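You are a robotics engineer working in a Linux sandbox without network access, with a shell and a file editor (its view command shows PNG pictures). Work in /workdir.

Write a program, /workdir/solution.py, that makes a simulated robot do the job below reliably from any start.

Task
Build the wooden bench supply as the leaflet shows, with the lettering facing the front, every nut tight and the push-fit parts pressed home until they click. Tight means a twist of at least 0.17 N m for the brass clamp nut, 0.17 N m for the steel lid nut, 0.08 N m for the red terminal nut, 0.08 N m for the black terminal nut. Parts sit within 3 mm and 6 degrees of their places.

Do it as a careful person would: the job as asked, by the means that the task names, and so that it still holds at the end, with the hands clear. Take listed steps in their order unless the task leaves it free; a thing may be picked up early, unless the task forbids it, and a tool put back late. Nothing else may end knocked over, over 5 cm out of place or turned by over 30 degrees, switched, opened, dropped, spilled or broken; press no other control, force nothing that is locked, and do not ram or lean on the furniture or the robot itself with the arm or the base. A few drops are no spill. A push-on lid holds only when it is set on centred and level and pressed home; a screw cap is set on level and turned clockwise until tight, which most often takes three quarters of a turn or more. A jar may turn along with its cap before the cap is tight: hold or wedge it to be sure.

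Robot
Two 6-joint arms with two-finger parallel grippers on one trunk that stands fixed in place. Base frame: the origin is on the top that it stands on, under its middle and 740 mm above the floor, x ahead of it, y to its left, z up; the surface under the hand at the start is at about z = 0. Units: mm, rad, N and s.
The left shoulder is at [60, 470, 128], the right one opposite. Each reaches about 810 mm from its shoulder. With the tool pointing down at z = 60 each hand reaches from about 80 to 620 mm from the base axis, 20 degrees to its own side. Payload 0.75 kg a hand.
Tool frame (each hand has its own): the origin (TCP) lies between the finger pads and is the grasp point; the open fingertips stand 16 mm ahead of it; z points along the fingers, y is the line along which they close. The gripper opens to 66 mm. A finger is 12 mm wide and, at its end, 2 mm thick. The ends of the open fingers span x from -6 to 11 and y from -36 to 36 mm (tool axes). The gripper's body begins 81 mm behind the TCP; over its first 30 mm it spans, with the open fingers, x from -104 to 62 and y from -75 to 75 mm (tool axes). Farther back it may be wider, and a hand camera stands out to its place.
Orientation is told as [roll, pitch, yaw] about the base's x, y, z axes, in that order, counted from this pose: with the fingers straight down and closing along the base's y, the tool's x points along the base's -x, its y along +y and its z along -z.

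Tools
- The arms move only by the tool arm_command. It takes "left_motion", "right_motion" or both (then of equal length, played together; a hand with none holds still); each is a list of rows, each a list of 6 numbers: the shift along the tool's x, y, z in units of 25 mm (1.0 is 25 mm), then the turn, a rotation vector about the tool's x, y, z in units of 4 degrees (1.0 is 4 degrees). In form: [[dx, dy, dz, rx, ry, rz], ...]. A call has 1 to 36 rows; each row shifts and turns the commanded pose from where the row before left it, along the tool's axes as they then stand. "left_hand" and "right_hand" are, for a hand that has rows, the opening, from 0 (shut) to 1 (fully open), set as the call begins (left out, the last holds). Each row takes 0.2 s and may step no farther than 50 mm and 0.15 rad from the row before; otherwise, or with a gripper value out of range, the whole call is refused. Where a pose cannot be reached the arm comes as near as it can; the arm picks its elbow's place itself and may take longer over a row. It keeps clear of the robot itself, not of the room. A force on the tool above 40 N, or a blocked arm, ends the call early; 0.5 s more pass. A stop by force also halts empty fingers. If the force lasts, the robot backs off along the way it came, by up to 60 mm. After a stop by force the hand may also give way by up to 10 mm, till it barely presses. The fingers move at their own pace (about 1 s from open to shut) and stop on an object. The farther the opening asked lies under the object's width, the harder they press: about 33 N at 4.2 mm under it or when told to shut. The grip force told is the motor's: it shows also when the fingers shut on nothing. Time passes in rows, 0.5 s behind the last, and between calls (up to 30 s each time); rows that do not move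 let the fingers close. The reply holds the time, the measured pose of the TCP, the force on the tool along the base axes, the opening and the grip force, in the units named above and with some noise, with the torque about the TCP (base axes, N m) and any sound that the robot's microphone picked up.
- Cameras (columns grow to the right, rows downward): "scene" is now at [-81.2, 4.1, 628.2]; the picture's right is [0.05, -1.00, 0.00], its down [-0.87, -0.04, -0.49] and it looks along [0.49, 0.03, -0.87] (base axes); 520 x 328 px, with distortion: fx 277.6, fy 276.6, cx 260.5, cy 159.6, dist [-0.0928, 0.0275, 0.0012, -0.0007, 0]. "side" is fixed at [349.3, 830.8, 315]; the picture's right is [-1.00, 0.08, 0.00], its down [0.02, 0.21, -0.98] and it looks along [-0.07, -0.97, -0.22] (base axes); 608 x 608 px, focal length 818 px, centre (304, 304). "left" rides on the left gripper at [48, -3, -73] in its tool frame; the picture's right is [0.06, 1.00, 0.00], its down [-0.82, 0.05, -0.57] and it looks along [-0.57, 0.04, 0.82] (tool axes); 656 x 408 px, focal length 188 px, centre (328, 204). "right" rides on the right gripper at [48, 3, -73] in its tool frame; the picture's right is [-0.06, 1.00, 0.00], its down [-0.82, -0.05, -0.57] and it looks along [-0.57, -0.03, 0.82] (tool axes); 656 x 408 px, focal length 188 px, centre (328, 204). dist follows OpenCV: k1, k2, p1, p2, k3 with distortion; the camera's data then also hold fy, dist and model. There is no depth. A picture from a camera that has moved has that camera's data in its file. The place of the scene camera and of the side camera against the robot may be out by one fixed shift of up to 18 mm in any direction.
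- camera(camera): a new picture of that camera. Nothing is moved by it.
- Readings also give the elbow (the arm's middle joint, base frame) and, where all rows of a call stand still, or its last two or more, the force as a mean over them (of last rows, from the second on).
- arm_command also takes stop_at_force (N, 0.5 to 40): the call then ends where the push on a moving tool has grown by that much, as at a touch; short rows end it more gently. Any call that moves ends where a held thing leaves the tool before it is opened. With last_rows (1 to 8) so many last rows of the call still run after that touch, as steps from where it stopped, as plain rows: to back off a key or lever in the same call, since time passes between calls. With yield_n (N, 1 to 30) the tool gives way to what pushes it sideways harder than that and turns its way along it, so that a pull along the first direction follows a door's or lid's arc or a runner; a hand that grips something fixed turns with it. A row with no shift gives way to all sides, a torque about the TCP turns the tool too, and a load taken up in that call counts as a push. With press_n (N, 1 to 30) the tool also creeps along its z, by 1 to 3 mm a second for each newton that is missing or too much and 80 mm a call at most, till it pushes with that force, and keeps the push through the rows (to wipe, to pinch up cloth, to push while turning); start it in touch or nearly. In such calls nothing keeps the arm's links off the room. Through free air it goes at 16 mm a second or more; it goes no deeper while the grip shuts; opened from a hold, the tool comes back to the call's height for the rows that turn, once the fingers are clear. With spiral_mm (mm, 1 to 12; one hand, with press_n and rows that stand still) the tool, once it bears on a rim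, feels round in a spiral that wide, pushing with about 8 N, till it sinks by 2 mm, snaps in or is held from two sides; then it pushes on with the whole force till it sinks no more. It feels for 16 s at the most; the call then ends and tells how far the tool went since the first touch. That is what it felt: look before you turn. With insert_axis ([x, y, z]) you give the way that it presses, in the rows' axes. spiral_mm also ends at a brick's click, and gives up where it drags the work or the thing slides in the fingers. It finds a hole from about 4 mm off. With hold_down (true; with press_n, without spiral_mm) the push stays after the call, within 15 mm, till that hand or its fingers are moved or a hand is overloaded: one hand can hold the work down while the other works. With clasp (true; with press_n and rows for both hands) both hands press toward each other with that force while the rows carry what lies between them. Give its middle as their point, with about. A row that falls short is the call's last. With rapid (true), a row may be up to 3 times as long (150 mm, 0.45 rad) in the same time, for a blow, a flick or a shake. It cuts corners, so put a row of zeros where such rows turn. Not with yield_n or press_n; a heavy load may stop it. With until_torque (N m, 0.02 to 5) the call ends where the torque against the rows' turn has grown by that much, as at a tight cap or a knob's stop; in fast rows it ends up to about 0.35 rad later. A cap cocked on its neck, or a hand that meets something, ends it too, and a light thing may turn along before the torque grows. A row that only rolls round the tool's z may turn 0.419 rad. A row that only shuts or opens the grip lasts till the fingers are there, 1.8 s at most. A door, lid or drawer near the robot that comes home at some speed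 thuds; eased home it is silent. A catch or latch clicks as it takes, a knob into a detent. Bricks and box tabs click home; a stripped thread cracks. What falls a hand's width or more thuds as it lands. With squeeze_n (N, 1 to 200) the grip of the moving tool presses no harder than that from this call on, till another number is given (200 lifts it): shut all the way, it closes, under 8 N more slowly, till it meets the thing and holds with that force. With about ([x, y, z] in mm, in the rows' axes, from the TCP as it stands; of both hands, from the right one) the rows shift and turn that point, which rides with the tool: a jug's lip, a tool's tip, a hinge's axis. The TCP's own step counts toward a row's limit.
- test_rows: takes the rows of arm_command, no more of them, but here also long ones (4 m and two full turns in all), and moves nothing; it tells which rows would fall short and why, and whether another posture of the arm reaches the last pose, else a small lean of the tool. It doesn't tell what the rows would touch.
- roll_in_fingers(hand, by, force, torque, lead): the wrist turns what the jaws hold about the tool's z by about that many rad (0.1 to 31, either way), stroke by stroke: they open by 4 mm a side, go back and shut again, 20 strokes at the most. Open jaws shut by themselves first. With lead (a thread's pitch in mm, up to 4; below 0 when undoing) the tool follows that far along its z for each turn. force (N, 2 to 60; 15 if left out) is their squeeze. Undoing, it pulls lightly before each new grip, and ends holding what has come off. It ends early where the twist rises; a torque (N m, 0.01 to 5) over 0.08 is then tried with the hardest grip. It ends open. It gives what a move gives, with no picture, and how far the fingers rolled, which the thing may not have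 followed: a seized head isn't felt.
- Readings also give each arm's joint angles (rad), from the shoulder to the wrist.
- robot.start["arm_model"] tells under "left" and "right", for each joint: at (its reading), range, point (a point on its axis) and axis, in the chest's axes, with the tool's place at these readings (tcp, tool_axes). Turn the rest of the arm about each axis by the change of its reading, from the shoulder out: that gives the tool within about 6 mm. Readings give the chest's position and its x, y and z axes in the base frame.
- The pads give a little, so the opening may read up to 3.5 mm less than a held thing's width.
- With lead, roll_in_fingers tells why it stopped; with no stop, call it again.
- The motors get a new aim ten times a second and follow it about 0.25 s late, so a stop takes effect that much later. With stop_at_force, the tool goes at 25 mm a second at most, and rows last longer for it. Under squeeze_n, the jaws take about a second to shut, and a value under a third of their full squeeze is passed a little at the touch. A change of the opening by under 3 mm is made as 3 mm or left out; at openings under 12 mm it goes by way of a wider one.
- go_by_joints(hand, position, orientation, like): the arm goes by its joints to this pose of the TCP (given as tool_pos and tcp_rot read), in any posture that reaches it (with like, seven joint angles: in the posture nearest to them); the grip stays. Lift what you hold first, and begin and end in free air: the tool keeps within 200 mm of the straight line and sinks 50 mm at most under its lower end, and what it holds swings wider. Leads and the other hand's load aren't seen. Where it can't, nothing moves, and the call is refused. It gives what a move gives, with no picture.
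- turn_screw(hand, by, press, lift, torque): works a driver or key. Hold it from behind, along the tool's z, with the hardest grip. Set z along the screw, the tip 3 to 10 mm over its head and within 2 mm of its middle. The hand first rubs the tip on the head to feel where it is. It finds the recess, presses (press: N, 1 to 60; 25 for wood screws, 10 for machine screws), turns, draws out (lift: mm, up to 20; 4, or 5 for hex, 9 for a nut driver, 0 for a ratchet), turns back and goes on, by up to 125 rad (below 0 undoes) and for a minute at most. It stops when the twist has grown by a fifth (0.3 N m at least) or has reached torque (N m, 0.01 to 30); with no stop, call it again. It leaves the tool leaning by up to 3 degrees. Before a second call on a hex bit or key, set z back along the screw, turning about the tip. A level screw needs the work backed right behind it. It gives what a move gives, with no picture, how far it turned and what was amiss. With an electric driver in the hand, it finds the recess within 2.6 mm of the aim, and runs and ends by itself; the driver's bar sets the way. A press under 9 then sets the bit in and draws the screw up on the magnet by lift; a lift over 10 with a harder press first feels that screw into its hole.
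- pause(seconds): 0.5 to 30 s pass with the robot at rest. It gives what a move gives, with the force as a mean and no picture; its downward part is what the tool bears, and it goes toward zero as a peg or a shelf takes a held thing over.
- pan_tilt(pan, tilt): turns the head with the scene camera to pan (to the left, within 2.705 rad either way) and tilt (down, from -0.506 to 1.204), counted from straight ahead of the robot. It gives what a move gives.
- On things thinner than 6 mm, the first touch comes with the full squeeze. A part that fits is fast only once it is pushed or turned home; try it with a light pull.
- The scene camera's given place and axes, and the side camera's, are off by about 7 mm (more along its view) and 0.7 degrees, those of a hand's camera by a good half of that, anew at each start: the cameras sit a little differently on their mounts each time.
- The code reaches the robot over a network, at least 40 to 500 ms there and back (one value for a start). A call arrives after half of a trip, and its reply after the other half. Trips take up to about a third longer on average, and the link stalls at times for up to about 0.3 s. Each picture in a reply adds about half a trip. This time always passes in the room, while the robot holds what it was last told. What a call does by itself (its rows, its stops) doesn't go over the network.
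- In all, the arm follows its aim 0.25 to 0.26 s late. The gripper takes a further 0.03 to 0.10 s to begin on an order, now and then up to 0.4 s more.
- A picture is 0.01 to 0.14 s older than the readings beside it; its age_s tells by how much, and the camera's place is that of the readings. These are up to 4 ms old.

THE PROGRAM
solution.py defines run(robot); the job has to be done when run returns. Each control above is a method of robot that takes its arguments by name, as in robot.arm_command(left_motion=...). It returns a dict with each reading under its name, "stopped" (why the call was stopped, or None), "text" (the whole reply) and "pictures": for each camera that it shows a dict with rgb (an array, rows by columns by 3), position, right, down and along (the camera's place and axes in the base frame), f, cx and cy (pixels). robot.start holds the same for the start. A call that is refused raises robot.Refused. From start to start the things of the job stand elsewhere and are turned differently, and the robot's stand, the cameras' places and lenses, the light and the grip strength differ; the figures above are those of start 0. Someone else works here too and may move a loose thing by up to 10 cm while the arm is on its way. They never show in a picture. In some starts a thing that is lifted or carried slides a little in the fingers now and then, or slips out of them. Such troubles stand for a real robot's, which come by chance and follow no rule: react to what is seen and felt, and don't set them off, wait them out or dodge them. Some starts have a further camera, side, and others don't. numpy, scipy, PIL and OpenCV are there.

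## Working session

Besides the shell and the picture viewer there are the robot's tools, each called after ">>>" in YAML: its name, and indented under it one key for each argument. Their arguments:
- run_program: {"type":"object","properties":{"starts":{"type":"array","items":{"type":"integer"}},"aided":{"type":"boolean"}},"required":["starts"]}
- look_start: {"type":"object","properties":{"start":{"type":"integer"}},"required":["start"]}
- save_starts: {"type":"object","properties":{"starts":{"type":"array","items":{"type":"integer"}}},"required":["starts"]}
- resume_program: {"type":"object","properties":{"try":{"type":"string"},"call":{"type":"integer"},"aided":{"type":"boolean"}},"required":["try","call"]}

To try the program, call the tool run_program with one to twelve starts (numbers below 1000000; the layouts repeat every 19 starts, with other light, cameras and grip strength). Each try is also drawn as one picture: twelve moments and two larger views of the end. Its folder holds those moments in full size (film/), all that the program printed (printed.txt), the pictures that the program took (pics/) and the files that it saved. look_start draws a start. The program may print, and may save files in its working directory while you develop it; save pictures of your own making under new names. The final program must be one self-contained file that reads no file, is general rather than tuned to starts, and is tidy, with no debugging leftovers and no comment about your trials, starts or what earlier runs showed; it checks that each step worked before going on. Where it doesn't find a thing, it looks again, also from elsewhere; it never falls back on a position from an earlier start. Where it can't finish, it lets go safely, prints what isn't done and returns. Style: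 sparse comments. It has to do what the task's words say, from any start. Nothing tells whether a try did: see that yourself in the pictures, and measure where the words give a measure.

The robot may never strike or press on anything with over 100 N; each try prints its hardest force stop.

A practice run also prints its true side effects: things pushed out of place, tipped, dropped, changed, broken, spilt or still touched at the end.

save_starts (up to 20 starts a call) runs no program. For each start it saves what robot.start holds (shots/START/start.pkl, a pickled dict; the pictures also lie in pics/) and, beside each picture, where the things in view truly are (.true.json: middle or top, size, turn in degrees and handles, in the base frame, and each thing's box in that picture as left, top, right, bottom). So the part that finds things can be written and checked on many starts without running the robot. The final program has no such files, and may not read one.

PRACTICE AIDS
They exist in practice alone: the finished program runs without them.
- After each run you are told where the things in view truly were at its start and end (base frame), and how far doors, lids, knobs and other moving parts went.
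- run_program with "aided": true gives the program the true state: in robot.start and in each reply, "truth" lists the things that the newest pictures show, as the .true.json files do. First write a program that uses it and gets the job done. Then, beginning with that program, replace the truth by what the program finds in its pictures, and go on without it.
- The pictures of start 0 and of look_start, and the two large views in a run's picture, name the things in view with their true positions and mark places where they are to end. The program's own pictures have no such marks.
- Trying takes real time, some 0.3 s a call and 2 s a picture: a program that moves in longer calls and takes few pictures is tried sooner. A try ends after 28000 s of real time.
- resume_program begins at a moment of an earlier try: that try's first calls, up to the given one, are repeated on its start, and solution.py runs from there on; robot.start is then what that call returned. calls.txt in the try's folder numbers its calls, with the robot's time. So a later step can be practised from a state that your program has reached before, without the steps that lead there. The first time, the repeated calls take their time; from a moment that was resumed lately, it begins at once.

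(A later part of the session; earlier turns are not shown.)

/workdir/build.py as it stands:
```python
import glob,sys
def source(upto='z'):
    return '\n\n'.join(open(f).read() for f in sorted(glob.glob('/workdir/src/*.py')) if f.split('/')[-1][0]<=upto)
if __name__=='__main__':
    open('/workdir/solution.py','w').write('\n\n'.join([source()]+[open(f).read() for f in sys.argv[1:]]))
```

```bash
cd /workdir; cat src/a_base.py src/b_kin.py src/g_arm.py
```

```text
"""Builds the wooden bench supply with two arms, guided by the hand cameras."""
import contextlib
import copy
import functools
import itertools

import cv2
import numpy as np
from scipy.optimize import least_squares
from scipy.spatial.transform import Rotation

DEG = np.pi / 180
X, Y, Z = np.eye(3)
DOWN = np.diag([-1.0, 1.0, -1.0])
norm = np.linalg.norm


def unit(v):
    return np.asarray(v, float) / max(norm(v), 1e-9)


def rot(v):
    return cv2.Rodrigues(np.asarray(v, float))[0]


def rotvec(R):
    return Rotation.from_matrix(R[:3, :3]).as_rotvec()


def frame(p=(0, 0, 0), R=None):
    T = np.eye(4)
    T[:3, 3] = p
    if R is not None:
        T[:3, :3] = R[:3, :3]
    return T


def spin(axis, degrees):
    return frame(R=rot(np.asarray(axis, float) * degrees * DEG))


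def shift(x=0.0, y=0.0, z=0.0):
    return frame((x, y, z))


def inv(T):
    return frame(-T[:3, :3].T @ T[:3, 3], T[:3, :3].T)


def apply(T, points):
    return np.asarray(points, float) @ T[:3, :3].T + T[:3, 3]


def nudge(T, d):
    """Shifts and turns a pose about its own origin, in the outer frame's axes."""
    return frame(T[:3, 3] + d[:3], rot(d[3:]) @ T[:3, :3])


def gap6(A, B):
    """The nudge that takes pose A to pose B."""
    return np.r_[B[:3, 3] - A[:3, 3], rotvec(B[:3, :3] @ A[:3, :3].T)]


def raised(T, mm):
    return shift(z=mm) @ T


def wrap(a, period=360.0):
    return (a + period / 2) % period - period / 2


def heading(v):
    return np.arctan2(v[1], v[0]) / DEG


def tilt_of(v, axis=Z):
    return np.arccos(np.clip(unit(v) @ unit(axis), -1, 1)) / DEG


def lean(a, b):
    """The least rotation that takes direction a to direction b."""
    return rot(unit(np.cross(a, b)) * tilt_of(a, b) * DEG)
# ---------------------------------------------------------------- arm geometry

SIDE = {'left': -1, 'right': 1}
UPPER, CRANK, FORE, HAND = 305.94, 0.1974, 300.0, 199.8
JOINT_LOW = np.array([-3.05, -1.81, 0.035, -3.05, -1.83, -3.05])
JOINT_HIGH = np.array([3.05, 1.22, 3.10, 3.05, 2.199, 3.05])
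OVERSTRETCHED, STRETCHED, FOLDED = 0.43, 0.6, 2.7
ELBOW_OUT = {'left': 150.0, 'right': 25.0}


def shoulder(hand):
    return np.array([60.0, -470.0 * SIDE[hand], 128.0])


def links(hand, q):
    """The frames behind each of the six joints; the last one is the tool's."""
    s = SIDE[hand]
    waist = frame(shoulder(hand), rot(Z * s * q[0]))
    upper = waist @ frame(R=rot(Y * q[1]))
    elbow = upper @ frame(UPPER * np.array([np.sin(CRANK), 0, np.cos(CRANK)]), rot(Y * q[2]))
    fore = elbow @ frame(Z * FORE, rot(Z * s * q[3]))
    wrist = fore @ frame(R=rot(Y * q[4]))
    return waist, upper, elbow, fore, wrist, wrist @ frame(Z * HAND, rot(Z * s * q[5]))


def forward(hand, q):
    return links(hand, q)[-1]


def joints(hand, T):
    """Joint angles of the elbow-up posture for a tool pose, or None beyond the arm's length."""
    s = SIDE[hand]
    w = T[:3, 3] - HAND * T[:3, 2] - shoulder(hand)
    d = norm(w)
    if not 60 < d < UPPER + FORE - 0.5:
        return None
    turn = np.arctan2(w[1], w[0])
    upper = np.arctan2(np.hypot(w[0], w[1]), w[2]) - np.arccos((UPPER ** 2 + d ** 2 - FORE ** 2) / (2 * UPPER * d))
    fore = upper + np.arccos((d ** 2 - UPPER ** 2 - FORE ** 2) / (2 * UPPER * FORE))
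    W = (rot(Z * turn) @ rot(Y * fore)).T @ T[:3, :3]
    return np.array([s * turn, upper - CRANK, fore - upper + CRANK, s * np.arctan2(W[1, 2], W[0, 2]),
                     np.arccos(np.clip(W[2, 2], -1, 1)), s * np.arctan2(W[2, 1], -W[2, 0])])


def elbow_room(hand, q):
    """How much farther the elbow may swing out, toward a wall beside the table."""
    return ELBOW_OUT[hand] + UPPER * np.sin(q[1] + CRANK) * np.sin(q[0])


def post_room(hand, T):
    """How much closer the forearm may come to the camera post."""
    start = shoulder(hand)[:2]
    span = T[:2, 3] - HAND * T[:2, 2] - start
    return norm(start + span * np.clip(-(start @ span) / (span @ span), 0, 1)) - 55


def base_room(hand, T):
    """How much closer the gripper may come to the arm's own base."""
    tip, body = (apply(T, (0, 0, z)) - shoulder(hand) for z in (0, -100))
    return max(min(norm(tip[:2]) - 135, norm(body[:2]) - 165), body[2] - 90)


def slack(hand, T, stretched=STRETCHED):
    """How far a tool pose is from the arm's limits, in rad; below 0 it is out of reach."""
    q = joints(hand, T)
    if q is None:
        return -1.0
    return min((q - JOINT_LOW).min(), (JOINT_HIGH - q).min(), q[2] - stretched, FOLDED - q[2], q[4] - 0.25, 1.7 - abs(q[3]),
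               elbow_room(hand, q) / 100, post_room(hand, T) / 300, base_room(hand, T) / 200)


def jacobian(hand, q):
    """How each joint shifts and turns the tool."""
    frames = links(hand, q)
    axes = np.array([T[:3, k] for T, k in zip(frames, (2, 1, 1, 2, 1, 2))])
    axes[[0, 3, 5]] *= SIDE[hand]
    return np.c_[np.cross(axes, frames[-1][:3, 3] - np.array([T[:3, 3] for T in frames])), axes].T


def tool(p, yaw=0.0, pitch=0.0, roll=0.0):
    """A tool pose counted from fingers down, with the camera on the side away from the yaw."""
    return frame(p, rot(Z * yaw * DEG) @ rot(Y * pitch * DEG) @ rot(X * roll * DEG) @ DOWN)


def within_reach(hand, T, stretched=STRETCHED):
    """Leans the tool outward or inward about its point until the arm can hold it there."""
    out = unit(np.cross(T[:3, 3] - shoulder(hand), Z))
    for degrees in sorted(range(-58, 60, 2), key=abs):
        leaned = frame(T[:3, 3], rot(out * degrees * DEG) @ T[:3, :3])
        q = joints(hand, leaned)
        if q is not None and q[2] > stretched and q[4] < JOINT_HIGH[4] - 0.03 and elbow_room(hand, q) > 0:
            return leaned
    return T
# ---------------------------------------------------------------- driving an arm

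STIFFNESS = 200000.0


class Trouble(Exception):
    """A step did not work out."""


class Link:
    """The robot and its newest readings."""

    def __init__(self, robot):
        self.robot, self.reply, self.awaited = robot, robot.start, None

    def ask(self, control, **arguments):
        """Calls a control, and marks the awaited part as fast if it is heard to click."""
        try:
            reply = getattr(self.robot, control)(**arguments)
        except self.robot.Refused as error:
            raise Trouble(f'{control} was refused: {error}')
        if self.awaited and any(sound in reply['text'] for sound in ('click', 'snap')):
            self.awaited.fast = True
        return reply

    def call(self, control, **arguments):
        self.reply = self.ask(control, **arguments)
        return self.reply

    def picture(self, camera):
        return self.ask('camera', camera=camera)['pictures'][camera]


class Arm:
    """One arm. Its poses are true ones: the readings plus the calibrated joint offsets."""

    def __init__(self, link, hand):
        self.link, self.hand = link, hand
        self.offsets, self.mount, self.gains = np.zeros(6), np.eye(4), np.ones(3)
        self.camera = inv(self.read_pose()) @ View(link.reply['pictures'][hand]).pose
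        self.aim, self.held, self.hold, self.width = self.reading(), None, None, 0.0
        self.drags, self.clarity = [], 0.0

    def get(self, name):
        return np.array(self.link.reply[f'{self.hand}_{name}'])

    def read_pose(self):
        return frame(self.get('tool_pos'), Rotation.from_euler('xyz', self.get('tcp_rot')).as_matrix() @ DOWN)

    def reading(self):
        q = joints(self.hand, self.read_pose())
        return np.delete(self.get('joint angles'), 2) if q is None else q

    @property
    def q(self):
        return self.reading() + self.offsets

    @property
    def pose(self):
        return forward(self.hand, self.q)

    @property
    def gap(self):
        return self.width if self.held else float(self.get('finger_gap'))

    @property
    def parked(self):
        return norm(gap6(self.pose, home(self.hand))[:3]) < 30

    @property
    def bulk(self):
        return [(fingers(round(self.gap)), self.pose), (gripper_body(), self.pose)]

    def friction(self, q):
        """How far each motor's aim must lead before the joint follows; at the shoulder it grows with the load."""
        reach = UPPER * np.sin(q[1] + CRANK) + FORE / 2 * np.sin(q[1] + q[2])
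        return np.array([4.0, 2.8 + 0.024 * abs(reach), 4.0, 2.0, 1.5, 4.0]) / 1000

    def solve(self, T):
        if slack(self.hand, T) < -0.2:
            raise Trouble(f'the {self.hand} arm cannot reach {T[:3, 3].round()}')
        return joints(self.hand, T)

    def send(self, rows, aim, **options):
        """One call of the arm; tells whether nothing stopped it, and raises Trouble if the held part is gone."""
        reply = self.link.call('arm_command', **{f'{self.hand}_motion': np.array(rows).tolist()}, **options)
        stopped = reply['stopped'] or 'out of reach' in reply['text']
        self.aim = self.reading() if stopped else aim
        if self.held and self.get('finger_gap') < max(0.8 * self.width - 3, 0.5):
            part, self.held = self.held, None
            part.lose()
            raise Trouble(f'the {part.name} slipped out of the fingers')
        return not stopped

    def play(self, aims, **options):
        """Sends the motors through some joint aims, one row each; tells whether nothing stopped them."""
        aims = np.clip(aims, JOINT_LOW + 0.01, JOINT_HIGH - 0.01)
        aims = [q for a, b in zip([self.aim, *aims], aims) for q in self.leg(a, b, 48.0, 0.145)]
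        for k in range(0, len(aims), 36):
            chain = [self.aim, *aims[k:k + 36]]
            poses = [forward(self.hand, q) for q in chain]
            steps = [inv(A) @ B for A, B in zip(poses, poses[1:])]
            if not self.send([[*(D[:3, 3] / 25), *(rotvec(D) / (4 * DEG))] for D in steps], chain[-1], **options):
                return False
        return True

    def follow(self, path, free=True, **options):
        """Takes the joints along a path, with each aim ahead by the joint's friction."""
        last, lead, aims = self.q, self.aim - self.reading(), []
        way, friction = np.zeros(6), self.friction(path[-1])
        for q in path:
            moves = np.abs(q - last) > 0.0005 + 0.1 * friction
            way, last = np.where(moves, np.sign(q - last), way), np.where(moves, q, last)
            aims.append(last - self.offsets + np.where(way == 0, lead, way * friction))
        done = self.play(aims + aims[-1:], **options)
        if free and self.link.reply['stopped']:
            raise Trouble(f'the {self.hand} arm met something')
        if done and free:
            lead = self.aim - self.reading()
            self.aim -= np.where(way == 0, lead - np.clip(lead, -friction, friction), 0.8 * (lead - way * friction))
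        return done

    def leg(self, start, goal, mm, rad):
        """Joint angles from start to goal, in steps that shift and turn the tool by no more than this."""
        count, excess = 1, 1.0
        while excess >= 1:
            count = int(np.ceil(count * excess))
            path = np.linspace(start, goal, count + 1)
            frames = [forward(self.hand, q) for q in path]
            steps = np.array([gap6(A, B) for A, B in zip(frames, frames[1:])])
            excess = max(norm(steps[:, :3], axis=1).max() / mm, norm(steps[:, 3:], axis=1).max() / rad,
                         np.abs(path[1] - path[0]).max() / (1.2 * rad)) + 1e-6
        return list(path[1:])

    def joint_path(self, poses, pace):
        goals = [self.solve(T) for T in poses]
        return [q for a, b in zip([self.q, *goals], goals) for q in self.leg(a, b, pace, 0.12)]

    def move(self, *poses, pace=36.0, **options):
        """Goes through some poses, resting at each so that no corner is cut."""
        goals, path = [self.solve(T) for T in poses], []
        for a, b in zip([self.q, *goals], goals):
            path += [a, a][:len(path)] + self.leg(a, b, pace, 0.12)
        return self.follow(path, **options)

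    def line(self, T, pace=8.0, **options):
        start = self.pose
        way = gap6(start, T)
        count = int(max(norm(way[:3]) / pace, norm(way[3:]) / 0.1)) + 1
        return self.follow([self.solve(nudge(start, way * (k + 1) / count)) for k in range(count)], **options)

    def lift(self, mm, pace=6.0):
        self.line(within_reach(self.hand, raised(self.pose, mm), OVERSTRETCHED), pace)

    def settle(self, T, within=0.9):
        for _ in range(4):
            if norm(gap6(self.pose @ shift(z=12), T @ shift(z=12))[:3]) > within:
                self.follow([self.solve(T)])

    def fine_step(self, T, point):
        """The step of the shoulder and the wrist that brings a point of the tool and its heading to pose T."""
        spot, q, which = shift(*point), self.q, [1, 3, 4, 5]
        for _ in range(2):
            here, J = forward(self.hand, q), jacobian(self.hand, q)[:, which]
            J = np.r_[J[:3] + np.cross(J[3:].T, here[:3, :3] @ point).T, J[5:]]
            q[which] += np.linalg.solve(J, gap6(here @ spot, T @ spot)[[0, 1, 2, 5]])
        return q - self.q, -1 / J[2, 0]

    def close_in(self, T, point=(0, 0, 12), above=0.0, within=0.4, tries=6):
        """Comes down to some height over a pose, on the arc along which the shoulder alone reaches it."""
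        q = self.solve(T)
        per_mm = self.fine_step(T, point)[1] * np.eye(6)[1]
        for _ in range(3):
            self.follow(self.leg(self.q, q - per_mm * (above + 5), 4.0, 0.1))
            if np.abs(self.fine_step(T, point)[0][3:5]).max() < 0.015:
                break
        for k in range(tries):
            step = self.fine_step(T, point)[0] - per_mm * above
            aside, high = 215 * norm(step[3:5]), step[1] / per_mm[1]
            if aside < within * (1 + 0.1 * k) and -1.2 < high < 0.8 or self.get('ft_force')[2] > 7:
                break
            step[1] *= not -1.2 < high < 0.8
            self.follow([self.q + step])
        return 215 * norm(self.fine_step(T, point)[0][3:5])

    def dip(self, mm, newtons=0.0, wiggle=0.0, gap=None):
        """Lowers the tool by the shoulder alone, and on by what makes it push, while the wrist circles and twists by some mm."""
        J = jacobian(self.hand, self.q)
        lever = -J[2, 1]
        step = np.eye(6)[1] * (mm / lever + newtons * lever / STIFFNESS)
        path = [self.q + step * k for k in np.linspace(0, 1, min(int(abs(step[1] * lever) / 2), 6) + 2)[1:]]
        for k in range(1, 22 * (wiggle > 0)):
            size = wiggle * min(k / 11, 1, (21 - k) / 3)
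            aside = np.linalg.solve(J[:2, 3:5], size * np.array([np.cos(k * 0.9), np.sin(k * 0.9)]))
            path.append(self.q + step + np.r_[0, 0, 0, aside, 0.02 * size * np.sin(k * 1.3)])
        if gap is None:
            return self.follow(path, free=False)
        return self.follow([self.q] + path, free=False, **{f'{self.hand}_hand': gap / 66})

    def relax(self):
        """Takes back whatever the motors push with."""
        rest = 0.3 * self.friction(self.q)
        self.play([self.reading() + np.clip(self.aim - self.reading(), -rest, rest)] * 2)

    def roll(self, to, pace=0.4, gap=None, still=0, **options):
        """Sets the grip, then turns the last joint alone to a clockwise angle; tells whether nothing stopped it."""
        way = to - SIDE[self.hand] * self.aim[5]
        count = min(int(abs(way) / pace) + 1, 32)
        rows = [[0, 0, 0, 0, 0, way / count / (4 * DEG)]] * count
        rows += [[0] * 6] * still
        if gap is not None:
            rows, options[f'{self.hand}_hand'] = [[0] * 6] * 2 + rows, gap / 66
        return self.send(rows, np.r_[self.aim[:5], SIDE[self.hand] * to], **options)

    @property
    def rolled(self):
        return SIDE[self.hand] * self.reading()[5]

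    @property
    def twist(self):
        """The clockwise torque that the last joint gives."""
        return -self.get('wrist_torque') @ self.read_pose()[:3, 2]

    def grip(self, gap, **options):
        self.play([self.aim], **{f'{self.hand}_hand': float(np.clip(gap / 66, 0, 1))}, **options)
        return float(self.get('finger_gap'))

    def look(self):
        view = View(self.link.picture(self.hand), self.gains)
        view.arm, view.gap = self, round(self.gap * 2) / 2
        view.reading = joints(self.hand, view.pose @ inv(self.camera))
        return self.locate(view)

    def locate(self, view):
        """Places a view by the present calibration and marks the fingers in it."""
        view.tool = forward(self.hand, view.reading + self.offsets)
        view.pose = view.tool @ self.mount @ self.camera
        view.hide([(fingers(view.gap), view.tool)])
        return view
```

```bash
cd /workdir; cat src/i_kit.py src/j_world.py src/j_zfind.py
```

```text
# ---------------------------------------------------------------- the parts and their places

ROUND = [rot(Z * a * DEG) @ Y for a in range(0, 180, 15)]
ANY_TURN = range(0, 360, 15)


class Thing:
    """A shape with a pose that rides on a parent: another thing, an arm, or none for the table.

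    rests: the ways in which it may lie, the usual one first; racked: where the rack may hold it.
    A pinch is (point, closing axes, width).
    """

    def __init__(self, name, solids, pinches=(), rests=(UPRIGHT,), racked=None, rolls=False):
        self.name, self.shape = name, Shape(solids, matt=name == 'transformer')
        self.pinches, self.rests, self.racked, self.rolls = pinches, [self.grounded(T) for T in rests], racked, rolls
        self.parent, self.local, self.last_seen = None, None, None
        self.way, self.turns, self.done, self.thin = 'set', (0,), False, False

    @property
    def pose(self):
        return self.local if self.parent is None else self.parent.pose @ self.local

    @pose.setter
    def pose(self, T):
        self.local = T if self.parent is None else inv(self.parent.pose) @ T

    @property
    def middle(self):
        return apply(self.pose, self.shape.middle)

    @property
    def top(self):
        return apply(self.pose, self.shape.corners)[:, 2].max()

    def grounded(self, T):
        """The pose of like tilt in which the thing lies on the table, over the origin."""
        return shift(*-apply(T, self.shape.middle)[:2], -apply(T, self.shape.corners)[:, 2].min()) @ T

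    def nearest_rest(self, T):
        """The pose on the table that is most like T."""
        ups = [rest[2, :3] for rest in self.rests] + [T[2, :3] * (1, 1, 0)] * int(self.rolls and abs(T[2, 2]) < 0.7)
        R = lean(T[:3, :3] @ min(ups, key=lambda up: tilt_of(up, T[2, :3])), Z) @ T[:3, :3]
        return shift(*apply(T, self.shape.middle)[:2]) @ self.grounded(frame(R=R))

    def looks_round(self, T):
        return self.turns is ANY_TURN and abs(T[2, 2]) > 0.9

    def attach(self, parent, local=None):
        self.local = (self.pose if parent is None else inv(parent.pose) @ self.pose) if local is None else local
        self.parent = parent

    def lose(self):
        self.last_seen = self.pose
        self.parent, self.local = None, None


class Part(Thing):
    """A part with its seat on a host.

    way: how it is fixed; entry: how far above the seat it first meets the host; lead: how much deeper it is surely in;
    turns: the turns that fit; drop: how far above the seat it slides on by itself or meets its thread;
    low: pinches that leave its top free for the other hand; spare: pinches that only serve to carry it.
    """

    def __init__(self, name, solids, host, seat, way, entry, lead, pinches, turns=(0,), low=(), spare=(),
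                 torque=0.0, drop=0.0, **more):
        super().__init__(name, solids, pinches, **more)
        self.host, self.seat, self.way, self.entry, self.lead = host, shift(*seat), way, entry, lead
        self.turns, self.turn, self.low, self.spare, self.torque, self.drop = turns, 0, low, spare, torque, drop
        self.thin, self.proof = pinches[0][2] < 4, max(1.2 * torque, 0.15)
        self.inside = max(entry - 0.8 * lead, drop + 1.5)
        self.fast, self.slid, self.twists, self.shuffles = False, False, [], 0

    @property
    def seated(self):
        return self.host.pose @ self.seat @ spin(Z, self.turn)

    @property
    def height(self):
        return (inv(self.seated) @ self.pose)[2, 3]

    @property
    def lift(self):
        """How far its most raised corner is above its place."""
        return (apply(inv(self.seated) @ self.pose, self.shape.corners) - self.shape.corners)[:, 2].max()

    def misfit(self, T):
        """How far a pose is beside the seat, above it, and turned from it in degrees."""
        D = inv(self.seated) @ T
        turned = 0 if self.turns is ANY_TURN else min(abs(wrap(heading(D[:3, 0]) + self.turn - a)) for a in self.turns)
        return norm(D[:2, 3]), D[2, 3], max(tilt_of(D[:3, 2]), turned)

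    @property
    def engaged(self):
        """Whether the part is in the mouth of its seat or deeper."""
        aside, high, turned = self.misfit(self.pose)
        return aside < (4 if high > self.entry - 15 else 7) and -5 < high < self.inside + self.lead / 2 and turned < 12

    @property
    def entered(self):
        """Whether it is so deep that it stays when let go."""
        return self.fast or self.engaged and self.height < self.inside and self.lift < self.inside + max(0.4 * self.lead, 0.8)


def round_part(name, solids, host, seat, way, entry, lead, *heights, rests=(UPRIGHT, ON_SIDE, UPSIDE_DOWN), **more):
    width = 2 * max(norm(s.low[:, :2], axis=1).mean() for s in solids) - 0.2
    pinches = [((0, 0, height), ROUND, width) for height in heights]
    return Part(name, solids, host, seat, way, entry, lead, pinches, ANY_TURN, rests=rests, rolls=True, **more)


def panel(name, colour, case, y, slot, **more):
    return Part(name, [box(-69.5, 69.5, -1.5, 1.5, 0, 60, colour)], case, (0, y, 12), 'set', 60, 5,
                [((x, 0, 30), [Y], 3) for x in (0, -20, 20)], low=[((x, 0, 48), [Y], 3) for x in (-45, 45)],
                drop=16, rests=(), racked=shift(0, slot, 6), **more)


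def kit():
    """The case and its parts, in the leaflet's order."""
    case = Thing('case', case_solids(), [((70.5 * k, y, 62), [X], 9) for y in (0, -30, 25) for k in SIDES])
    board = Part('board', board_solids(), case, (0, -36, 22.6), 'set', 6, 3, [((0, -11, 8), [X], 9.6), ((0, -11, 10), [Y], 15.4)])
    lid = Part('lid', lid_solids(), case, (0, 0, 78), 'set', 20, 5, [((x, 34.5, 22.5), [Y], 11.5) for x in (0, -10, 10)])
    parts = [
        round_part('transformer', transformer_solids(), case, (0, 42, 13), 'set', 44, 5, 20, rests=(UPRIGHT, ON_SIDE)),
        round_part('disc', disc_solids(), case, (0, 42, 43), 'set', 14, 4, 3, 5.2, drop=3.5,
                   spare=[((0, 0, 7.2), ROUND, 19)], racked=shift(-28, -209, 16)),
        round_part('brass nut', nut_solids(11.65, 4.3, 16, BRASS), case, (0, 42, 47), 'screw', 10, 2, 10.5, torque=0.17, drop=6.5),
        board,
        Part('heat sink', sink_solids(), board, (24, 0, 0), 'push', 5, 3, [((0, 2, 23), [X], 32)],
             low=[((0, 1, 6), [X], 32)], spare=[((0, 3, 15), [Z], 30)], rests=[spin(X, 103), spin(X, -90)]),
        Part('capacitor', capacitor_solids(), board, (-22, 0, 0), 'push', 5, 3, [((0, 0, 23), ROUND, 22)],
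             low=[((0, 0, 6), ROUND, 22)], spare=[((0, 0, 13), [Z], 33.5)], rests=[ON_SIDE], rolls=True),
        panel('back panel', BLACK, case, 79, 45, turns=(0, 180)),
        panel('front panel', CREAM, case, -79, 0),
        lid,
        *(round_part('lid nut', nut_solids(10.68, 4, 15, STEEL), lid, (54 * k, 62, 0), 'screw', 14.3, 4, 10,
                     torque=0.17, drop=3) for k in SIDES),
        Part('outlet', outlet_solids(), lid, (8, -12, 0), 'push', 12, 4,
             [((0, 0, 6), [Y], 16), ((0, 0, 6), [X], 23.6)], (0, 180), spare=[((0, 3, -2), [Z], 20)],
             rests=[spin(X, 79), UPRIGHT, UPSIDE_DOWN]),
        Part('voltmeter', voltmeter_solids(), lid, (-35.65, -12, 0), 'push', 14, 4, [((0, 0, 6), [Y], 29.8), ((0, 0, 6), [X], 48.6)],
             rests=[UPRIGHT, spin(X, 82), spin(X, -82), UPSIDE_DOWN]),
        Part('switch', switch_solids(), lid, (43.85, -12, 0), 'push', 12, 4, [((0, 0, 6), [Y], 22), ((0, 0, 6), [X], 16)],
             spare=[((3, 0, -1), [Z], 22)], rests=[spin(Y, -82), UPRIGHT, spin(Y, 82)]),
        *(round_part(name, nut_solids(8.1, 4.5, 18.2, colour), lid, (x, -58, 4.1), 'screw', 11, 3, 14, torque=0.08, drop=5)
          for name, colour, x in (('red nut', RED, -48), ('black nut', BLACK, -8))),
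        round_part('knob', knob_solids(), lid, (44, -58, 2), 'push', 11.5, 2.5, 11)]
    return case, parts
# ---------------------------------------------------------------- clearance and paths

MARGIN = 14.0


@functools.lru_cache(None)
def hand_points(gap):
    """Points on the gripper, and the berth that each one needs."""
    points = np.r_[fingers(gap).skin(3.0), gripper_body().skin(9.0)]
    return points, 0.4 + 0.04 * (16.5 - points[:, 2])


class World:
    """What is known of the things on the table."""

    def __init__(self):
        self.case, self.parts = kit()
        self.rack, self.stand = Thing('rack', rack_solids()), Thing('stand', stand_solids())
        self.stand.pose = np.eye(4)
        self.things = [self.case, *self.parts, self.rack, self.stand]
        self.members, self.case_start = ((), self.case.shape), None

    def part(self, name):
        return next(part for part in self.parts if part.name == name)

    def work(self):
        """The case with all that is fixed to it, as one shape."""
        members = tuple(p for p in self.parts if p.done)
        if members != self.members[0]:
            solids = [s.moved(inv(self.case.pose) @ t.pose) for t in (self.case, *members) for s in t.shape.solids]
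            self.members = members, Shape(solids)
        return self.members[1]

    def add_fixture(self, name, solids):
        self.things.append(Thing(name, solids))
        self.things[-1].pose = np.eye(4)

    def placed(self, *without):
        """(shape, pose) of every thing whose place is known and that no hand holds."""
        return [(t.shape, t.pose) for t in self.things
                if t.local is not None and t not in without and not isinstance(t.parent, Arm)]

    def near(self, point, reach, *without):
        return [(s, T) for s, T in self.placed(*without) if norm(apply(T, s.middle) - point) < s.radius + reach]

    def loose(self, near, reach):
        """The other parts that lie about within reach of a thing, the nearest first."""
        gaps = [(p.shape.distance(apply(inv(p.pose) @ near.pose, near.shape.skin(5.0)), reach).min(), p)
                for p in self.parts if p is not near and p.local is not None and p.parent is None]
        return [p for gap, p in sorted(gaps, key=lambda g: g[0]) if gap < reach]

    def alike(self, part):
        """The other parts of about its size whose places are known."""
        return [p for p in self.parts if p is not part and p.local is not None and abs(p.shape.radius - part.shape.radius) < 4]

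    @staticmethod
    def rise(thing, T, shape, P):
        """How far a thing must rise from pose T to lie on top of a shape at pose P."""
        points = apply(T, thing.shape.skin(5.0))
        sky = points.mean(0) + 3000 * Z
        depth = shape.cast(apply(inv(P), sky), (points - sky) @ P[:3, :3])[0]
        return 3000 * (1 - np.percentile(np.minimum(depth, 1), 4))

    def support(self, thing, T):
        others = self.near(apply(T, thing.shape.middle), thing.shape.radius, thing)
        return max((self.rise(thing, T, shape, P) for shape, P in others), default=0.0)

    def covers(self, part):
        """The loose parts that lie on a part."""
        return [p for p in self.loose(part, 8.0)
                if p.middle[2] > part.middle[2] + 2 and self.rise(part, part.pose, p.shape, p.pose) > 0]

    @staticmethod
    def rooms(points, berth, obstacles):
        """The spare room between some points and the table and each obstacle."""
        middle = (points.min(0) + points.max(0)) / 2
        reach = norm(points - middle, axis=1).max() + 28
        return np.array([(points[:, 2] - berth).min()] + [
            (shape.distance(apply(inv(T), points), 28.0) - berth).min()
            for shape, T in obstacles if norm(apply(T, shape.middle) - middle) < reach + shape.radius])

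    def hand_rooms(self, T, gap, obstacles, held=None):
        points, berth = hand_points(round(gap))
        if held:
            skin = apply(held.local, held.shape.skin(5.0))
            points, berth = np.r_[points, skin], np.r_[berth, np.full(len(skin), 2.0)]
        return self.rooms(apply(T, points), berth, obstacles)

    def room(self, arm, T, obstacles):
        return self.hand_rooms(T, arm.gap, obstacles, arm.held).min()

    def route(self, arm, goal, more=()):
        """Poses that lead an arm to the goal clear of everything; near the ends it may be as close as they are."""
        obstacles, start = [*self.placed(), *more], arm.pose
        ends = [(T[:3, 3], self.room(arm, T, obstacles)) for T in (start, goal)]
        best, most = [], -np.inf
        for rise in (None, 0, 35, 70, 110, 160):
            level = max(start[2, 3], goal[2, 3]) + (rise or 0)
            via = [] if rise is None else [within_reach(arm.hand, raised(T, level - T[2, 3]))
                                           for T in (start, goal) if level > T[2, 3] + 1]
            if all(slack(arm.hand, T) > -0.1 for T in via):
                spare = np.inf
                for T in (forward(arm.hand, q) for q in arm.joint_path(via + [goal], 14.0)):
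                    needed = min(MARGIN, *(r - 1.5 + 0.5 * norm(T[:2, 3] - p[:2]) for p, r in ends))
                    spare = min(spare, self.room(arm, T, obstacles) - needed)
                    if spare < min(most, 0):
                        break
                if spare > most:
                    best, most = via, spare
                if spare >= 0:
                    break
        return best + [goal]
# ---------------------------------------------------------------- finding things

FOUND = 0.3


def best(options):
    return max(options, key=lambda option: option[0])


def prefer(likely, other, share):
    """The likelier of two (score, pose), unless it scores less than a share of the other."""
    return likely if likely[0] > share * other[0] else other


class Finder:
    """Finds things in calibrated views, given what the world already knows."""

    def __init__(self, world, views, area=AREA):
        self.world, self.views, self.area = world, views, area
        self.mosaics, self.masked = {}, views

    def mask(self, *without):
        """Leaves the known things out of the search, but for those on which others may lie."""
        self.mosaics, self.masked = {}, [copy.copy(view) for view in self.views]
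        for view in self.masked:
            view.hide([(fingers(view.gap), view.tool), *self.world.placed(*without)])

    def mosaic(self, level):
        if level not in self.mosaics:
            self.mosaics[level] = Mosaic(self.masked, level, self.area)
        return self.mosaics[level]

    def judge(self, thing, guess, mm=6.0, tilt=3.0, high=2.0):
        """Fits a thing near a guessed pose; returns a score and the pose."""
        middle = apply(guess, thing.shape.middle)
        views = nearest_views(self.views, middle, 0.7 * thing.shape.radius, 4)
        if not views:
            return 0.0, guess
        others = self.world.near(middle, thing.shape.radius + 60, thing)
        prior = belief((mm, mm, high), (tilt, tilt, 0.1 if thing.looks_round(guess) else 10))
        span = int(np.clip(1.1 * mm * views[0].f / norm(views[0].pose[:3, 3] - middle), 6, 10))
        fit = Fit(thing.shape, views, guess, prior, others, (span, span // 2, 2), spacing=max(1.5, thing.shape.radius / 30))
        inside, around = colour_match(views, thing.shape, fit.pose, others)
        score, top = (fit.score + inside) / 2 * around, apply(fit.pose, thing.shape.middle) + 8 * Z
        if thing.name in ('lid nut', 'knob') and thing.looks_round(fit.pose) and top[2] < 50:
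            bored = thing.name == 'lid nut' or fit.pose[2, 2] < 0
            score *= 1 if shows_bore(views, top) == bored else 0.4
        if thing.name == 'capacitor' and ends_swapped(views, fit.pose):
            score *= 0.7
        return score, fit.pose

    def settle(self, thing, T, turns=(0,), steps=(0 * Z,)):
        """The best fit among poses like T that are turned and shifted, lying on the table or on what is there."""
        middle = apply(T, thing.shape.middle)
        guesses = [shift(*middle + step) @ spin(Z, turn) @ shift(*-middle) @ T for turn in turns for step in steps]
        return best(self.judge(thing, raised(guess, z)) for guess in guesses for z in {0.0, self.world.support(thing, guess)})

    def polish(self, thing, score, T):
        """Looks for a better fit close to a rough one."""
        rack = self.world.rack
        if thing.thin and rack.local is not None and norm(gap6(rack.pose @ thing.racked, T)[:3]) < 25:
            slots = [shift(*S[:2, 3], thing.racked[2, 3]) @ spin(Z, heading(S[:3, 0])) for S in (rack.pose @ thing.racked, T)]
            return prefer(best(self.judge(thing, S @ shift(x), 4.0, 1.0, 0.3) for S in slots for x in (0, 5, -5)), (score, T), 0.6)
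        if not thing.rests or tilt_of(thing.nearest_rest(T)[2, :3], T[2, :3]) > 40:
            return best([(score, T), *(self.judge(thing, shift(*d) @ T) for d in 3 * np.array([X, -X, Y, -Y]))])
        if not thing.looks_round(T):
            turns = (12, -12, 90, -90) if thing.shape.radius < 35 else (4, -4)
            score, T = best([(score, T), self.settle(thing, thing.nearest_rest(T), turns)])
            score, T = prefer((score, T), self.settle(thing, thing.nearest_rest(T), (180,)), 0.95)
        score, T = best([(score, T), self.settle(thing, thing.nearest_rest(T), (0,), 3 * np.array([X, -X, Y, -Y]))])
        return prefer(self.judge(thing, thing.nearest_rest(T), 3.0, 0.2), (score, T), 0.9)

    def candidates(self, thing, rests, floor=0):
        """Some (score, pose) at which a thing may lie."""
        found = []
        if thing.racked is not None and self.world.rack.local is not None:
            offsets = (0, 6, -6, 12, -12, 18, -18) if thing.thin and thing.last_seen is not None else (0,)
            score, T = best(self.judge(thing, self.world.rack.pose @ thing.racked @ shift(y=y)) for y in offsets)
            found.append((1.3 * score, T))
        for rest in rests:
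            yaws = (0,) if thing.looks_round(rest) else range(0, 360, 6 if thing.shape.radius > 45 else 15)
            level = floor + min(round(apply(rest, thing.shape.middle)[2] / 6) * 6, 12)
            spots = self.mosaic(level).search(thing.shape, rest, yaws, 9 if len(yaws) == 1 else 4)
            fits = [self.settle(thing, T, (0, 180)[:len(yaws)]) for score, T in spots if score > 0.3 * spots[0][0]]
            found += [(score * (1 if rest is rests[0] else 0.85), T) for score, T in fits]
        return found

    def assign(self, options):
        """Gives each thing the best of its (score, thing, pose) that no likelier one claims."""
        taken = []
        for score, thing, T in sorted(options, key=lambda o: -o[0]):
            middle = apply(T, thing.shape.middle)
            if score > 0.6 * FOUND and thing not in taken and all(norm((middle - t.middle)[:2]) > 16 for t in taken):
                score, T = self.polish(thing, score, T)
                if score > FOUND:
                    thing.attach(None, T)
                    taken.append(thing)

    def find_all(self):
        """Finds whatever is still missing in the way it usually lies, the large things first."""
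        world = self.world
        for things in ([world.rack], *([p for p in world.parts if p.shape.radius > r] for r in (100, 50, 28, 0))):
            things = [t for t in things if t.local is None]
            if things:
                self.mask(world.rack)
                self.assign([(score, t, T) for t in things for score, T in self.candidates(t, t.rests[:1])])

    def find(self, part):
        """Finds a part that may lie in any way, on the table or on the work."""
        self.mask(self.world.rack)
        found = self.candidates(part, part.rests)
        if part.last_seen is not None:
            found += [self.judge(part, part.last_seen)]
            found += [self.judge(part, raised(part.seated, z)) for z in np.arange(0, part.entry + 1, 4)]
        if max((score for score, _ in found), default=0) < 1.5 * FOUND:
            self.mosaics, self.masked = {}, self.views
            found += self.candidates(part, part.rests, 76 if self.world.part('lid').done else 18)
        alike = [p.middle for p in self.world.alike(part)]
        self.assign([(score, part, T) for score, T in found if all(norm(apply(T, part.shape.middle) - m) > 10 for m in alike)])
```

```bash
cd /workdir; cat runs/042_start176/sum.txt; grep -n "outlet" runs/042_start176/notes.txt | head -40; cat rc.py; cat xskill.py | head -150
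```

```text
#134 transformer  true -1 0 -0 yaw - tilt 0 72s
#177 disc  true -0 1 -0 yaw - tilt 0 147s probe2
#317 brass nut  true 0 0 -0 yaw - tilt 0 377s stroke10
#415 board  true 0 -0 -1 yaw 0 tilt 0 211s probe2 press2
#464 heat sink snap true -1 0 -0 yaw 1 tilt 0 101s
#543 capacitor snap true 0 -1 -0 yaw -1 tilt 0 205s probe4
#608 back panel  true 0 0 0 yaw 0 tilt 0 h60 232s press1
#668 front panel  true -0 -0 0 yaw 0 tilt 0 h60 208s press1
#705 lid  true 0 0 0 yaw 0 tilt 0 61s
#818 lid nut  true 1 -0 0 yaw - tilt 0 399s stroke6
#955 lid nut  true 1 0 0 yaw - tilt 0 405s fetch2 put_down1 stroke6
#990 outlet TROUBLE the hand did not get to the outlet
#1011 outlet TROUBLE the hand did not get to the outlet
#1032 outlet TROUBLE the hand did not get to the outlet
#1053 outlet TROUBLE the hand did not get to the outlet
#1074 outlet TROUBLE the hand did not get to the outlet
#1095 outlet TROUBLE the hand did not get to the outlet
#1116 outlet TROUBLE the hand did not get to the outlet
#1157 voltmeter snap true 0 -0 1 yaw 0 tilt 0 92s fetch9 find1
#1238 switch snap true -0 -1 -0 yaw 1 tilt 0 161s fetch3 put_down2
#1364 red nut   611s stroke8
#1496 black nut   660s stroke8
#1535 knob snap true -0 0 1 yaw - tilt 0 134s
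498:#961  measure outlet False 0.17 [0. 0. 0. 0. 0. 0.]
499:#961 fetch outlet right False lean 40 
501:#977  measure outlet True 0.56 [-0.3 -0.2 -0.6  0.   0.   0.9]
502:#990 TROUBLE the hand did not get to the outlet
503:#998  measure outlet True 0.62 [ 0.3  0.3 -0.8  0.3 -0.1 -0.3]
504:#1011 TROUBLE the hand did not get to the outlet
505:#1019  measure outlet True 0.56 [-0.3 -0.3  0.9 -0.3  0.1  0.5]
506:#1032 TROUBLE the hand did not get to the outlet
507:#1040  measure outlet True 0.66 [ 0.1 -0.  -0.6  0.2 -0.1 -0.3]
508:#1053 TROUBLE the hand did not get to the outlet
509:#1061  measure outlet True 0.59 [ 0.   0.1  0.7 -0.2  0.1  0.4]
510:#1074 TROUBLE the hand did not get to the outlet
511:#1082  measure outlet True 0.63 [-0.1 -0.1 -0.6  0.3 -0.1 -0.5]
512:#1095 TROUBLE the hand did not get to the outlet
513:#1103  measure outlet True 0.58 [-0.2  0.2  0.4 -0.2  0.1  0.4]
514:#1116 TROUBLE the hand did not get to the outlet
import pickle,sys,glob,numpy as np
np.set_printoptions(precision=2,suppress=True,linewidth=200)
def recs(run):
    f=open(glob.glob(f'/workdir/runs/*{run}/rec.pkl')[0],'rb')
    while True:
        try: yield pickle.load(f)
        except Exception: return
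if __name__=='__main__':
  for n,k,a,r in recs(sys.argv[1]):
    if int(sys.argv[2])<=n<=int(sys.argv[3]):
        h='left' if 'left_motion' in a else 'right'
        print(n,h[0],{x.replace(h+'_',''):(len(y) if x.endswith('motion') else round(y,2)) for x,y in a.items()},np.round(r[h+'_tool_pos']),'q6 %.2f'%r[h+'_joint angles'][-1],'gap',r[h+'_finger_gap'],r[h+'_grip_force'],np.round(r[h+'_ft_force']),r[h+'_wrist_torque'][2],(r['stopped'] or '')[:50])
import traceback
def safe(f,*a,**k):
    try: return f(*a,**k)
    except Overtime: raise
    except Exception: note('HOOK',traceback.format_exc()[-300:])
def hook(cls,name,after,before=lambda *a,**k:None):
    f=getattr(cls,name)
    def g(*a,**k):
        b=safe(before,*a,**k);r=f(*a,**k);safe(after,r,b,*a,**k);return r
    setattr(cls,name,g)
JOB=[None]
def N(): return '#%d'%JOB[0].link.robot.n
def perr(p): return g6(np.eye(4),inv(p.seated)@p.pose)
def keep(name,V,**more):
    os.makedirs('k',exist_ok=True);W=JOB[0].world
    pickle.dump(dict(views=[pack(v,name) for v in V],poses=[None if t.local is None else t.pose for t in W.things],held=[isinstance(t.parent,Arm) for t in W.things],truth=JOB[0].link.robot.truth,**more),open(f'k/{JOB[0].link.robot.n:04d}_{name.replace(" ","_")}.pkl','wb'))
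def _m(ok,P0,job,p,V,*a,**k):
    s=Finder(job.world,V).judge(p,p.pose)[0];shot(f'{p.name} pick {s:.2f} {N()}',V,[(p.shape,p.pose)]);note(N(),f' measure {p.name} {ok} {s:.2f}',g6(P0,p.pose));keep('measure '+p.name,V,before=P0)
hook(Hands,'measure',_m,lambda job,p,*a,**k:p.pose)
def _t(F,P0,job,p,V,*a,**k): shot(p.name+' host %.2f '%F.score+N(),V,[(p.shape,p.pose)]);note(N(),f'   track {p.name} {F.score:.2f} n{F.count:.0f}',g6(P0,p.pose))
hook(Hands,'track',_t,lambda job,p,*a,**k:p.pose)
def _h(F,L,job,arm,v,**k): p=arm.held;shot(p.name+' held %.2f '%F.score+N(),[v],[(p.shape,v.tool@p.local)]);note(N(),f'   hold {F.score:.2f}',g6(L,p.local),arm.get('finger_gap'));keep('hold '+p.name,[v],before=L,local=p.local)
hook(Hands,'check_hold',_h,lambda job,arm,v,**k:arm.held.local)
def _c(e,n,arm,*a,**k):
    if arm.held: note(N(),f'  close_in({arm.link.robot.n-n})',perr(arm.held) if hasattr(arm.held,'seat') else '')
hook(Arm,'close_in',_c,lambda arm,*a,**k:arm.link.robot.n)
hook(Arm,'dip',lambda r,b,arm,mm,*a,**k:(mm>0.5 or not k) and note(N(),'     dip %.1f'%mm,*a,perr(arm.held)[:3] if arm.held else arm.pose[:3,3],arm.get('ft_force').round(),extra(arm.link.reply)))
hook(Assembly,'observe',lambda r,b,job,arm,*a,**k:note('     seen',perr(arm.held),verdict(job,arm.held)))
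hook(Assembly,'present',lambda r,b,job,arm,*a,**k:note(N(),'presented',perr(arm.held),verdict(job,arm.held)))
hook(Arm,'roll',lambda r,b,arm,to,*a,**k:arm.held and note(N(),'     roll %.2f lag %.3f tw %.2f'%(arm.rolled,SIDE[arm.hand]*arm.aim[5]-arm.rolled,arm.twist),perr(arm.held)[:3],arm.get('ft_force').round(),arm.get('finger_gap'),extra(arm.link.reply)[:70]))
def truths(p): return [t for t in JOB[0].link.robot.truth if t['name']==NAMES.get(p.name)]
hook(Assembly,'nut_height',lambda r,b,job,arm,p:note(N(),'   nut at %.1f'%r,[t['foot_top_z'] for t in truths(p)]))
def _i(F,b,job,p,V): shot(p.name+' inspect %.2f '%F.score+N(),V,[(p.shape,p.pose)]);note(N(),'  inspect %.2f'%F.score,perr(p),verdict(job,p))
hook(Assembly,'inspect',_i,lambda job,p,V:keep('inspect '+p.name,V))
def _f(r,b,job,p,arm,g,*a): note(N(),'fetch',p.name,arm.hand,r,'lean %.0f'%tilt_of(arm.pose[:3,2],-Z),g6(inv(g.pose),p.local) if r else '')
hook(Hands,'fetch',_f)
for _n in('put_down','hand_over','find','find_case','press','lower'): hook(Job,_n,lambda r,b,job,*a,_n=_n,**k:note(N(),_n,'done'))
def _s(r,b,arm,*a,**k):
    e=extra(arm.link.reply)
    if e and 'torque grew' not in e and not e.startswith(('right joints','left joints')): note(N(),'      !',e[:200])
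hook(Arm,'send',_s)
hook(Assembly,'present',lambda *a:None,lambda job,arm:save(job,'held%d'%job.world.parts.index(arm.held)))
import collections
STAT=collections.Counter()
for _c,_n in((Job,'put_down'),(Job,'find'),(Job,'press'),(Job,'find_case'),(Job,'stroke'),(Job,'fetch')): hook(_c,_n,lambda *a,**k:None,lambda *a,_n=_n,**k:STAT.update([_n]))
hook(Arm,'close_in',lambda r,b,arm,T,*a,**k:a[1:2]==(3.0,) and STAT.update(['probe']))
def verdict(job,p):
    "true misfit of a part, in the case's frame"
    r=job.link.robot;c=[t for t in r.truth if t['name']==NAMES['case']];U=truths(p)
    if not c or not U: return ''
    C=tpose(c[0]);S=inv(job.world.case.pose)@p.seated;k=apply(S,p.shape.corners);m=(k.min(0)+k.max(0))/2
    t=min(U,key=lambda t:norm(apply(inv(C),t['centre'])-m));d=apply(inv(C),t['centre'])-m
    return 'true %.0f %.0f %.0f yaw %s tilt %s'%(*d,'-' if p.turns is ANY_TURN else round(wrap(t['yaw']-c[0]['yaw'])),t['tilt'])+(' h%.0f'%np.diff(t['foot_top_z'])[0])*int(p.thin)
def _d(r,t0,job,p):
    line=' '.join([N(),p.name,'snap'*p.fast,verdict(job,p),'%.0fs'%(time.time()-t0),*(f'{k}{v}' for k,v in STAT.items() if v>1 or k not in('fetch','probe'))]);STAT.clear()
    print(line,file=open('sum.txt','a'));note('==',line);save(job,'done%d'%job.world.parts.index(p))
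hook(Job,'install',_d,lambda job,p:time.time())
_fit=Job.fit_part
def _fp(job,p,a):
    try: return _fit(job,p,a)
    except Trouble as e: note(N(),'TROUBLE',e);print(N(),p.name,'TROUBLE',e,file=open('sum.txt','a'));raise
Job.fit_part=_fp
import sys
def print(*a,file=None,_p=print,**k): _p(*a,file=file or open('said.txt','a'),**k)
def say(*a): sys.stdout.write(' '.join(map(str,a))+'\n')
def begin(robot):
    if os.path.exists('/workdir/resume.txt'):
        JOB[0]=restore(robot,open('/workdir/resume.txt').read().strip());return JOB[0]
    job=JOB[0]=Job(Spy(robot));job.prepare();print('missing',[p.name for p in job.world.parts if p.local is None],ELBOW_OUT);save(job,'prep');return job
```

```bash
cd /workdir; python3 rc.py 042_start176 970 1000; cat off.py; cat res.sh; cat e9.py
```

```text
971 r {'motion': 4} [ 257. -353.  169.] q6 0.65 gap 66.0 0.1 [2. 3. 1.] -0.03 
973 r {'motion': 1, 'hand': 1.0} [ 257. -353.  169.] q6 0.65 gap 66.0 0.0 [1. 2. 1.] -0.03 
974 r {'motion': 16} [ 279. -490.   62.] q6 0.58 gap 66.0 0.1 [0. 2. 2.] 0.04 
976 r {'motion': 3} [ 229. -464.   49.] q6 0.54 gap 66.0 0.1 [ 3. -2. -0.] -0.02 
978 r {'motion': 1, 'hand': 0.55} [ 228. -463.   48.] q6 0.53 gap 36.9 0.1 [ 3. -0. -1.] -0.01 
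979 r {'motion': 4} [ 226. -464.   32.] q6 0.49 gap 36.9 0.1 [ 0. -1.  1.] -0.04 
980 r {'motion': 4} [ 227. -462.   24.] q6 0.48 gap 36.9 0.1 [ 1. -1.  2.] -0.02 
981 r {'motion': 3} [ 227. -462.   24.] q6 0.48 gap 36.9 0.0 [ 0. -1.  2.] -0.04 
982 r {'motion': 3} [ 227. -462.   24.] q6 0.47 gap 36.9 0.1 [ 1. -1.  2.] 0.0 
983 r {'motion': 3} [ 227. -462.   24.] q6 0.47 gap 36.9 0.0 [ 1. -0.  2.] -0.01 
984 r {'motion': 2} [ 227. -462.   24.] q6 0.47 gap 36.9 0.0 [ 1. -1.  2.] 0.02 
985 r {'motion': 2} [ 227. -462.   24.] q6 0.47 gap 36.9 0.1 [ 0. -0.  2.] 0.01 
986 r {'motion': 2} [ 226. -462.   24.] q6 0.47 gap 36.9 0.0 [ 1. -1.  2.] -0.01 
987 r {'motion': 2} [ 226. -462.   24.] q6 0.47 gap 36.9 0.1 [ 1. -1.  2.] 0.0 
988 r {'motion': 2} [ 226. -462.   24.] q6 0.47 gap 36.9 0.1 [-0. -0.  2.] -0.01 
989 r {'motion': 2} [ 226. -462.   24.] q6 0.47 gap 36.9 0.1 [-0. -0.  1.] 0.02 
990 r {'motion': 2} [ 226. -462.   24.] q6 0.47 gap 36.9 0.1 [ 0. -0.  2.] -0.01 
991 r {'motion': 2} [ 226. -462.   24.] q6 0.47 gap 36.9 0.2 [-0.  0.  1.] 0.02 
992 r {'motion': 1, 'hand': 0.68} [ 226. -462.   24.] q6 0.47 gap 45.0 0.0 [-0. -0.  0.] 0.02 
993 r {'motion': 9} [ 224. -460.   68.] q6 0.57 gap 45.0 0.0 [ 0.  0. -3.] -0.04 
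994 r {'motion': 1, 'hand': 1.0} [ 224. -460.   69.] q6 0.58 gap 66.0 0.1 [ 1.  0. -3.] -0.04 
995 r {'motion': 28} [ 264. -412.   62.] q6 -2.40 gap 66.0 0.0 [-3.  0.  1.] 0.04 
997 r {'motion': 6} [ 228. -459.   48.] q6 -2.61 gap 66.0 0.0 [1. 1. 2.] -0.06 
999 r {'motion': 1, 'hand': 0.55} [ 228. -458.   48.] q6 -2.61 gap 36.9 0.1 [ 2. -1. -0.] 0.07 
1000 r {'motion': 4} [ 227. -459.   35.] q6 -2.64 gap 36.9 0.0 [ 1. -0.  2.] -0.06 
import pickle,os,sys
from build import source
exec(source()+open('/workdir/xdev.py').read())
class Dummy:
    Refused=RuntimeError
    start=pickle.load(open('/workdir/shots/0/start.pkl','rb'))
def offline(path): return load_job(Job(Dummy()),pickle.load(open(path,'rb')))
#!/bin/bash
# res.sh run tag script : resume from a checkpoint
cd /workdir; p=$(ls -d runs/$1* | tail -1); echo /workdir/$p/ck_$2.pkl > resume.txt; python3 build.py xdev.py xskill.py $3
python3 -c "
import pickle;print('$p'[5:],pickle.load(open('$p/ck_$2.pkl','rb'))['n'])"
SKIP=()
def run(robot):
    t0=time.time();job=begin(robot);bad=[]
    for k,p in enumerate(job.world.parts):
        if not p.done and k not in SKIP:
            LIMIT[0]=min(time.time()+1100,t0+6600)
            try: job.install(p)
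            except Exception as e:
                bad.append(p.name);say(N(),p.name,type(e).__name__,'' if isinstance(e,(Trouble,Overtime)) else traceback.format_exc()[-400:])
                if len(bad)>2 or p.name=='lid' or time.time()>t0+6600: return
                LIMIT[0]=time.time()+200
                try:
                    job.back_off()
                    for a in job.arms:
                        if a.held: job.stow(a)
                except Exception as e: say('cannot go on',e);return
                job.link.awaited=None
    LIMIT[0]=1e18;job.finish();say('end %.0f s'%(time.time()-t0),N(),bad)
```

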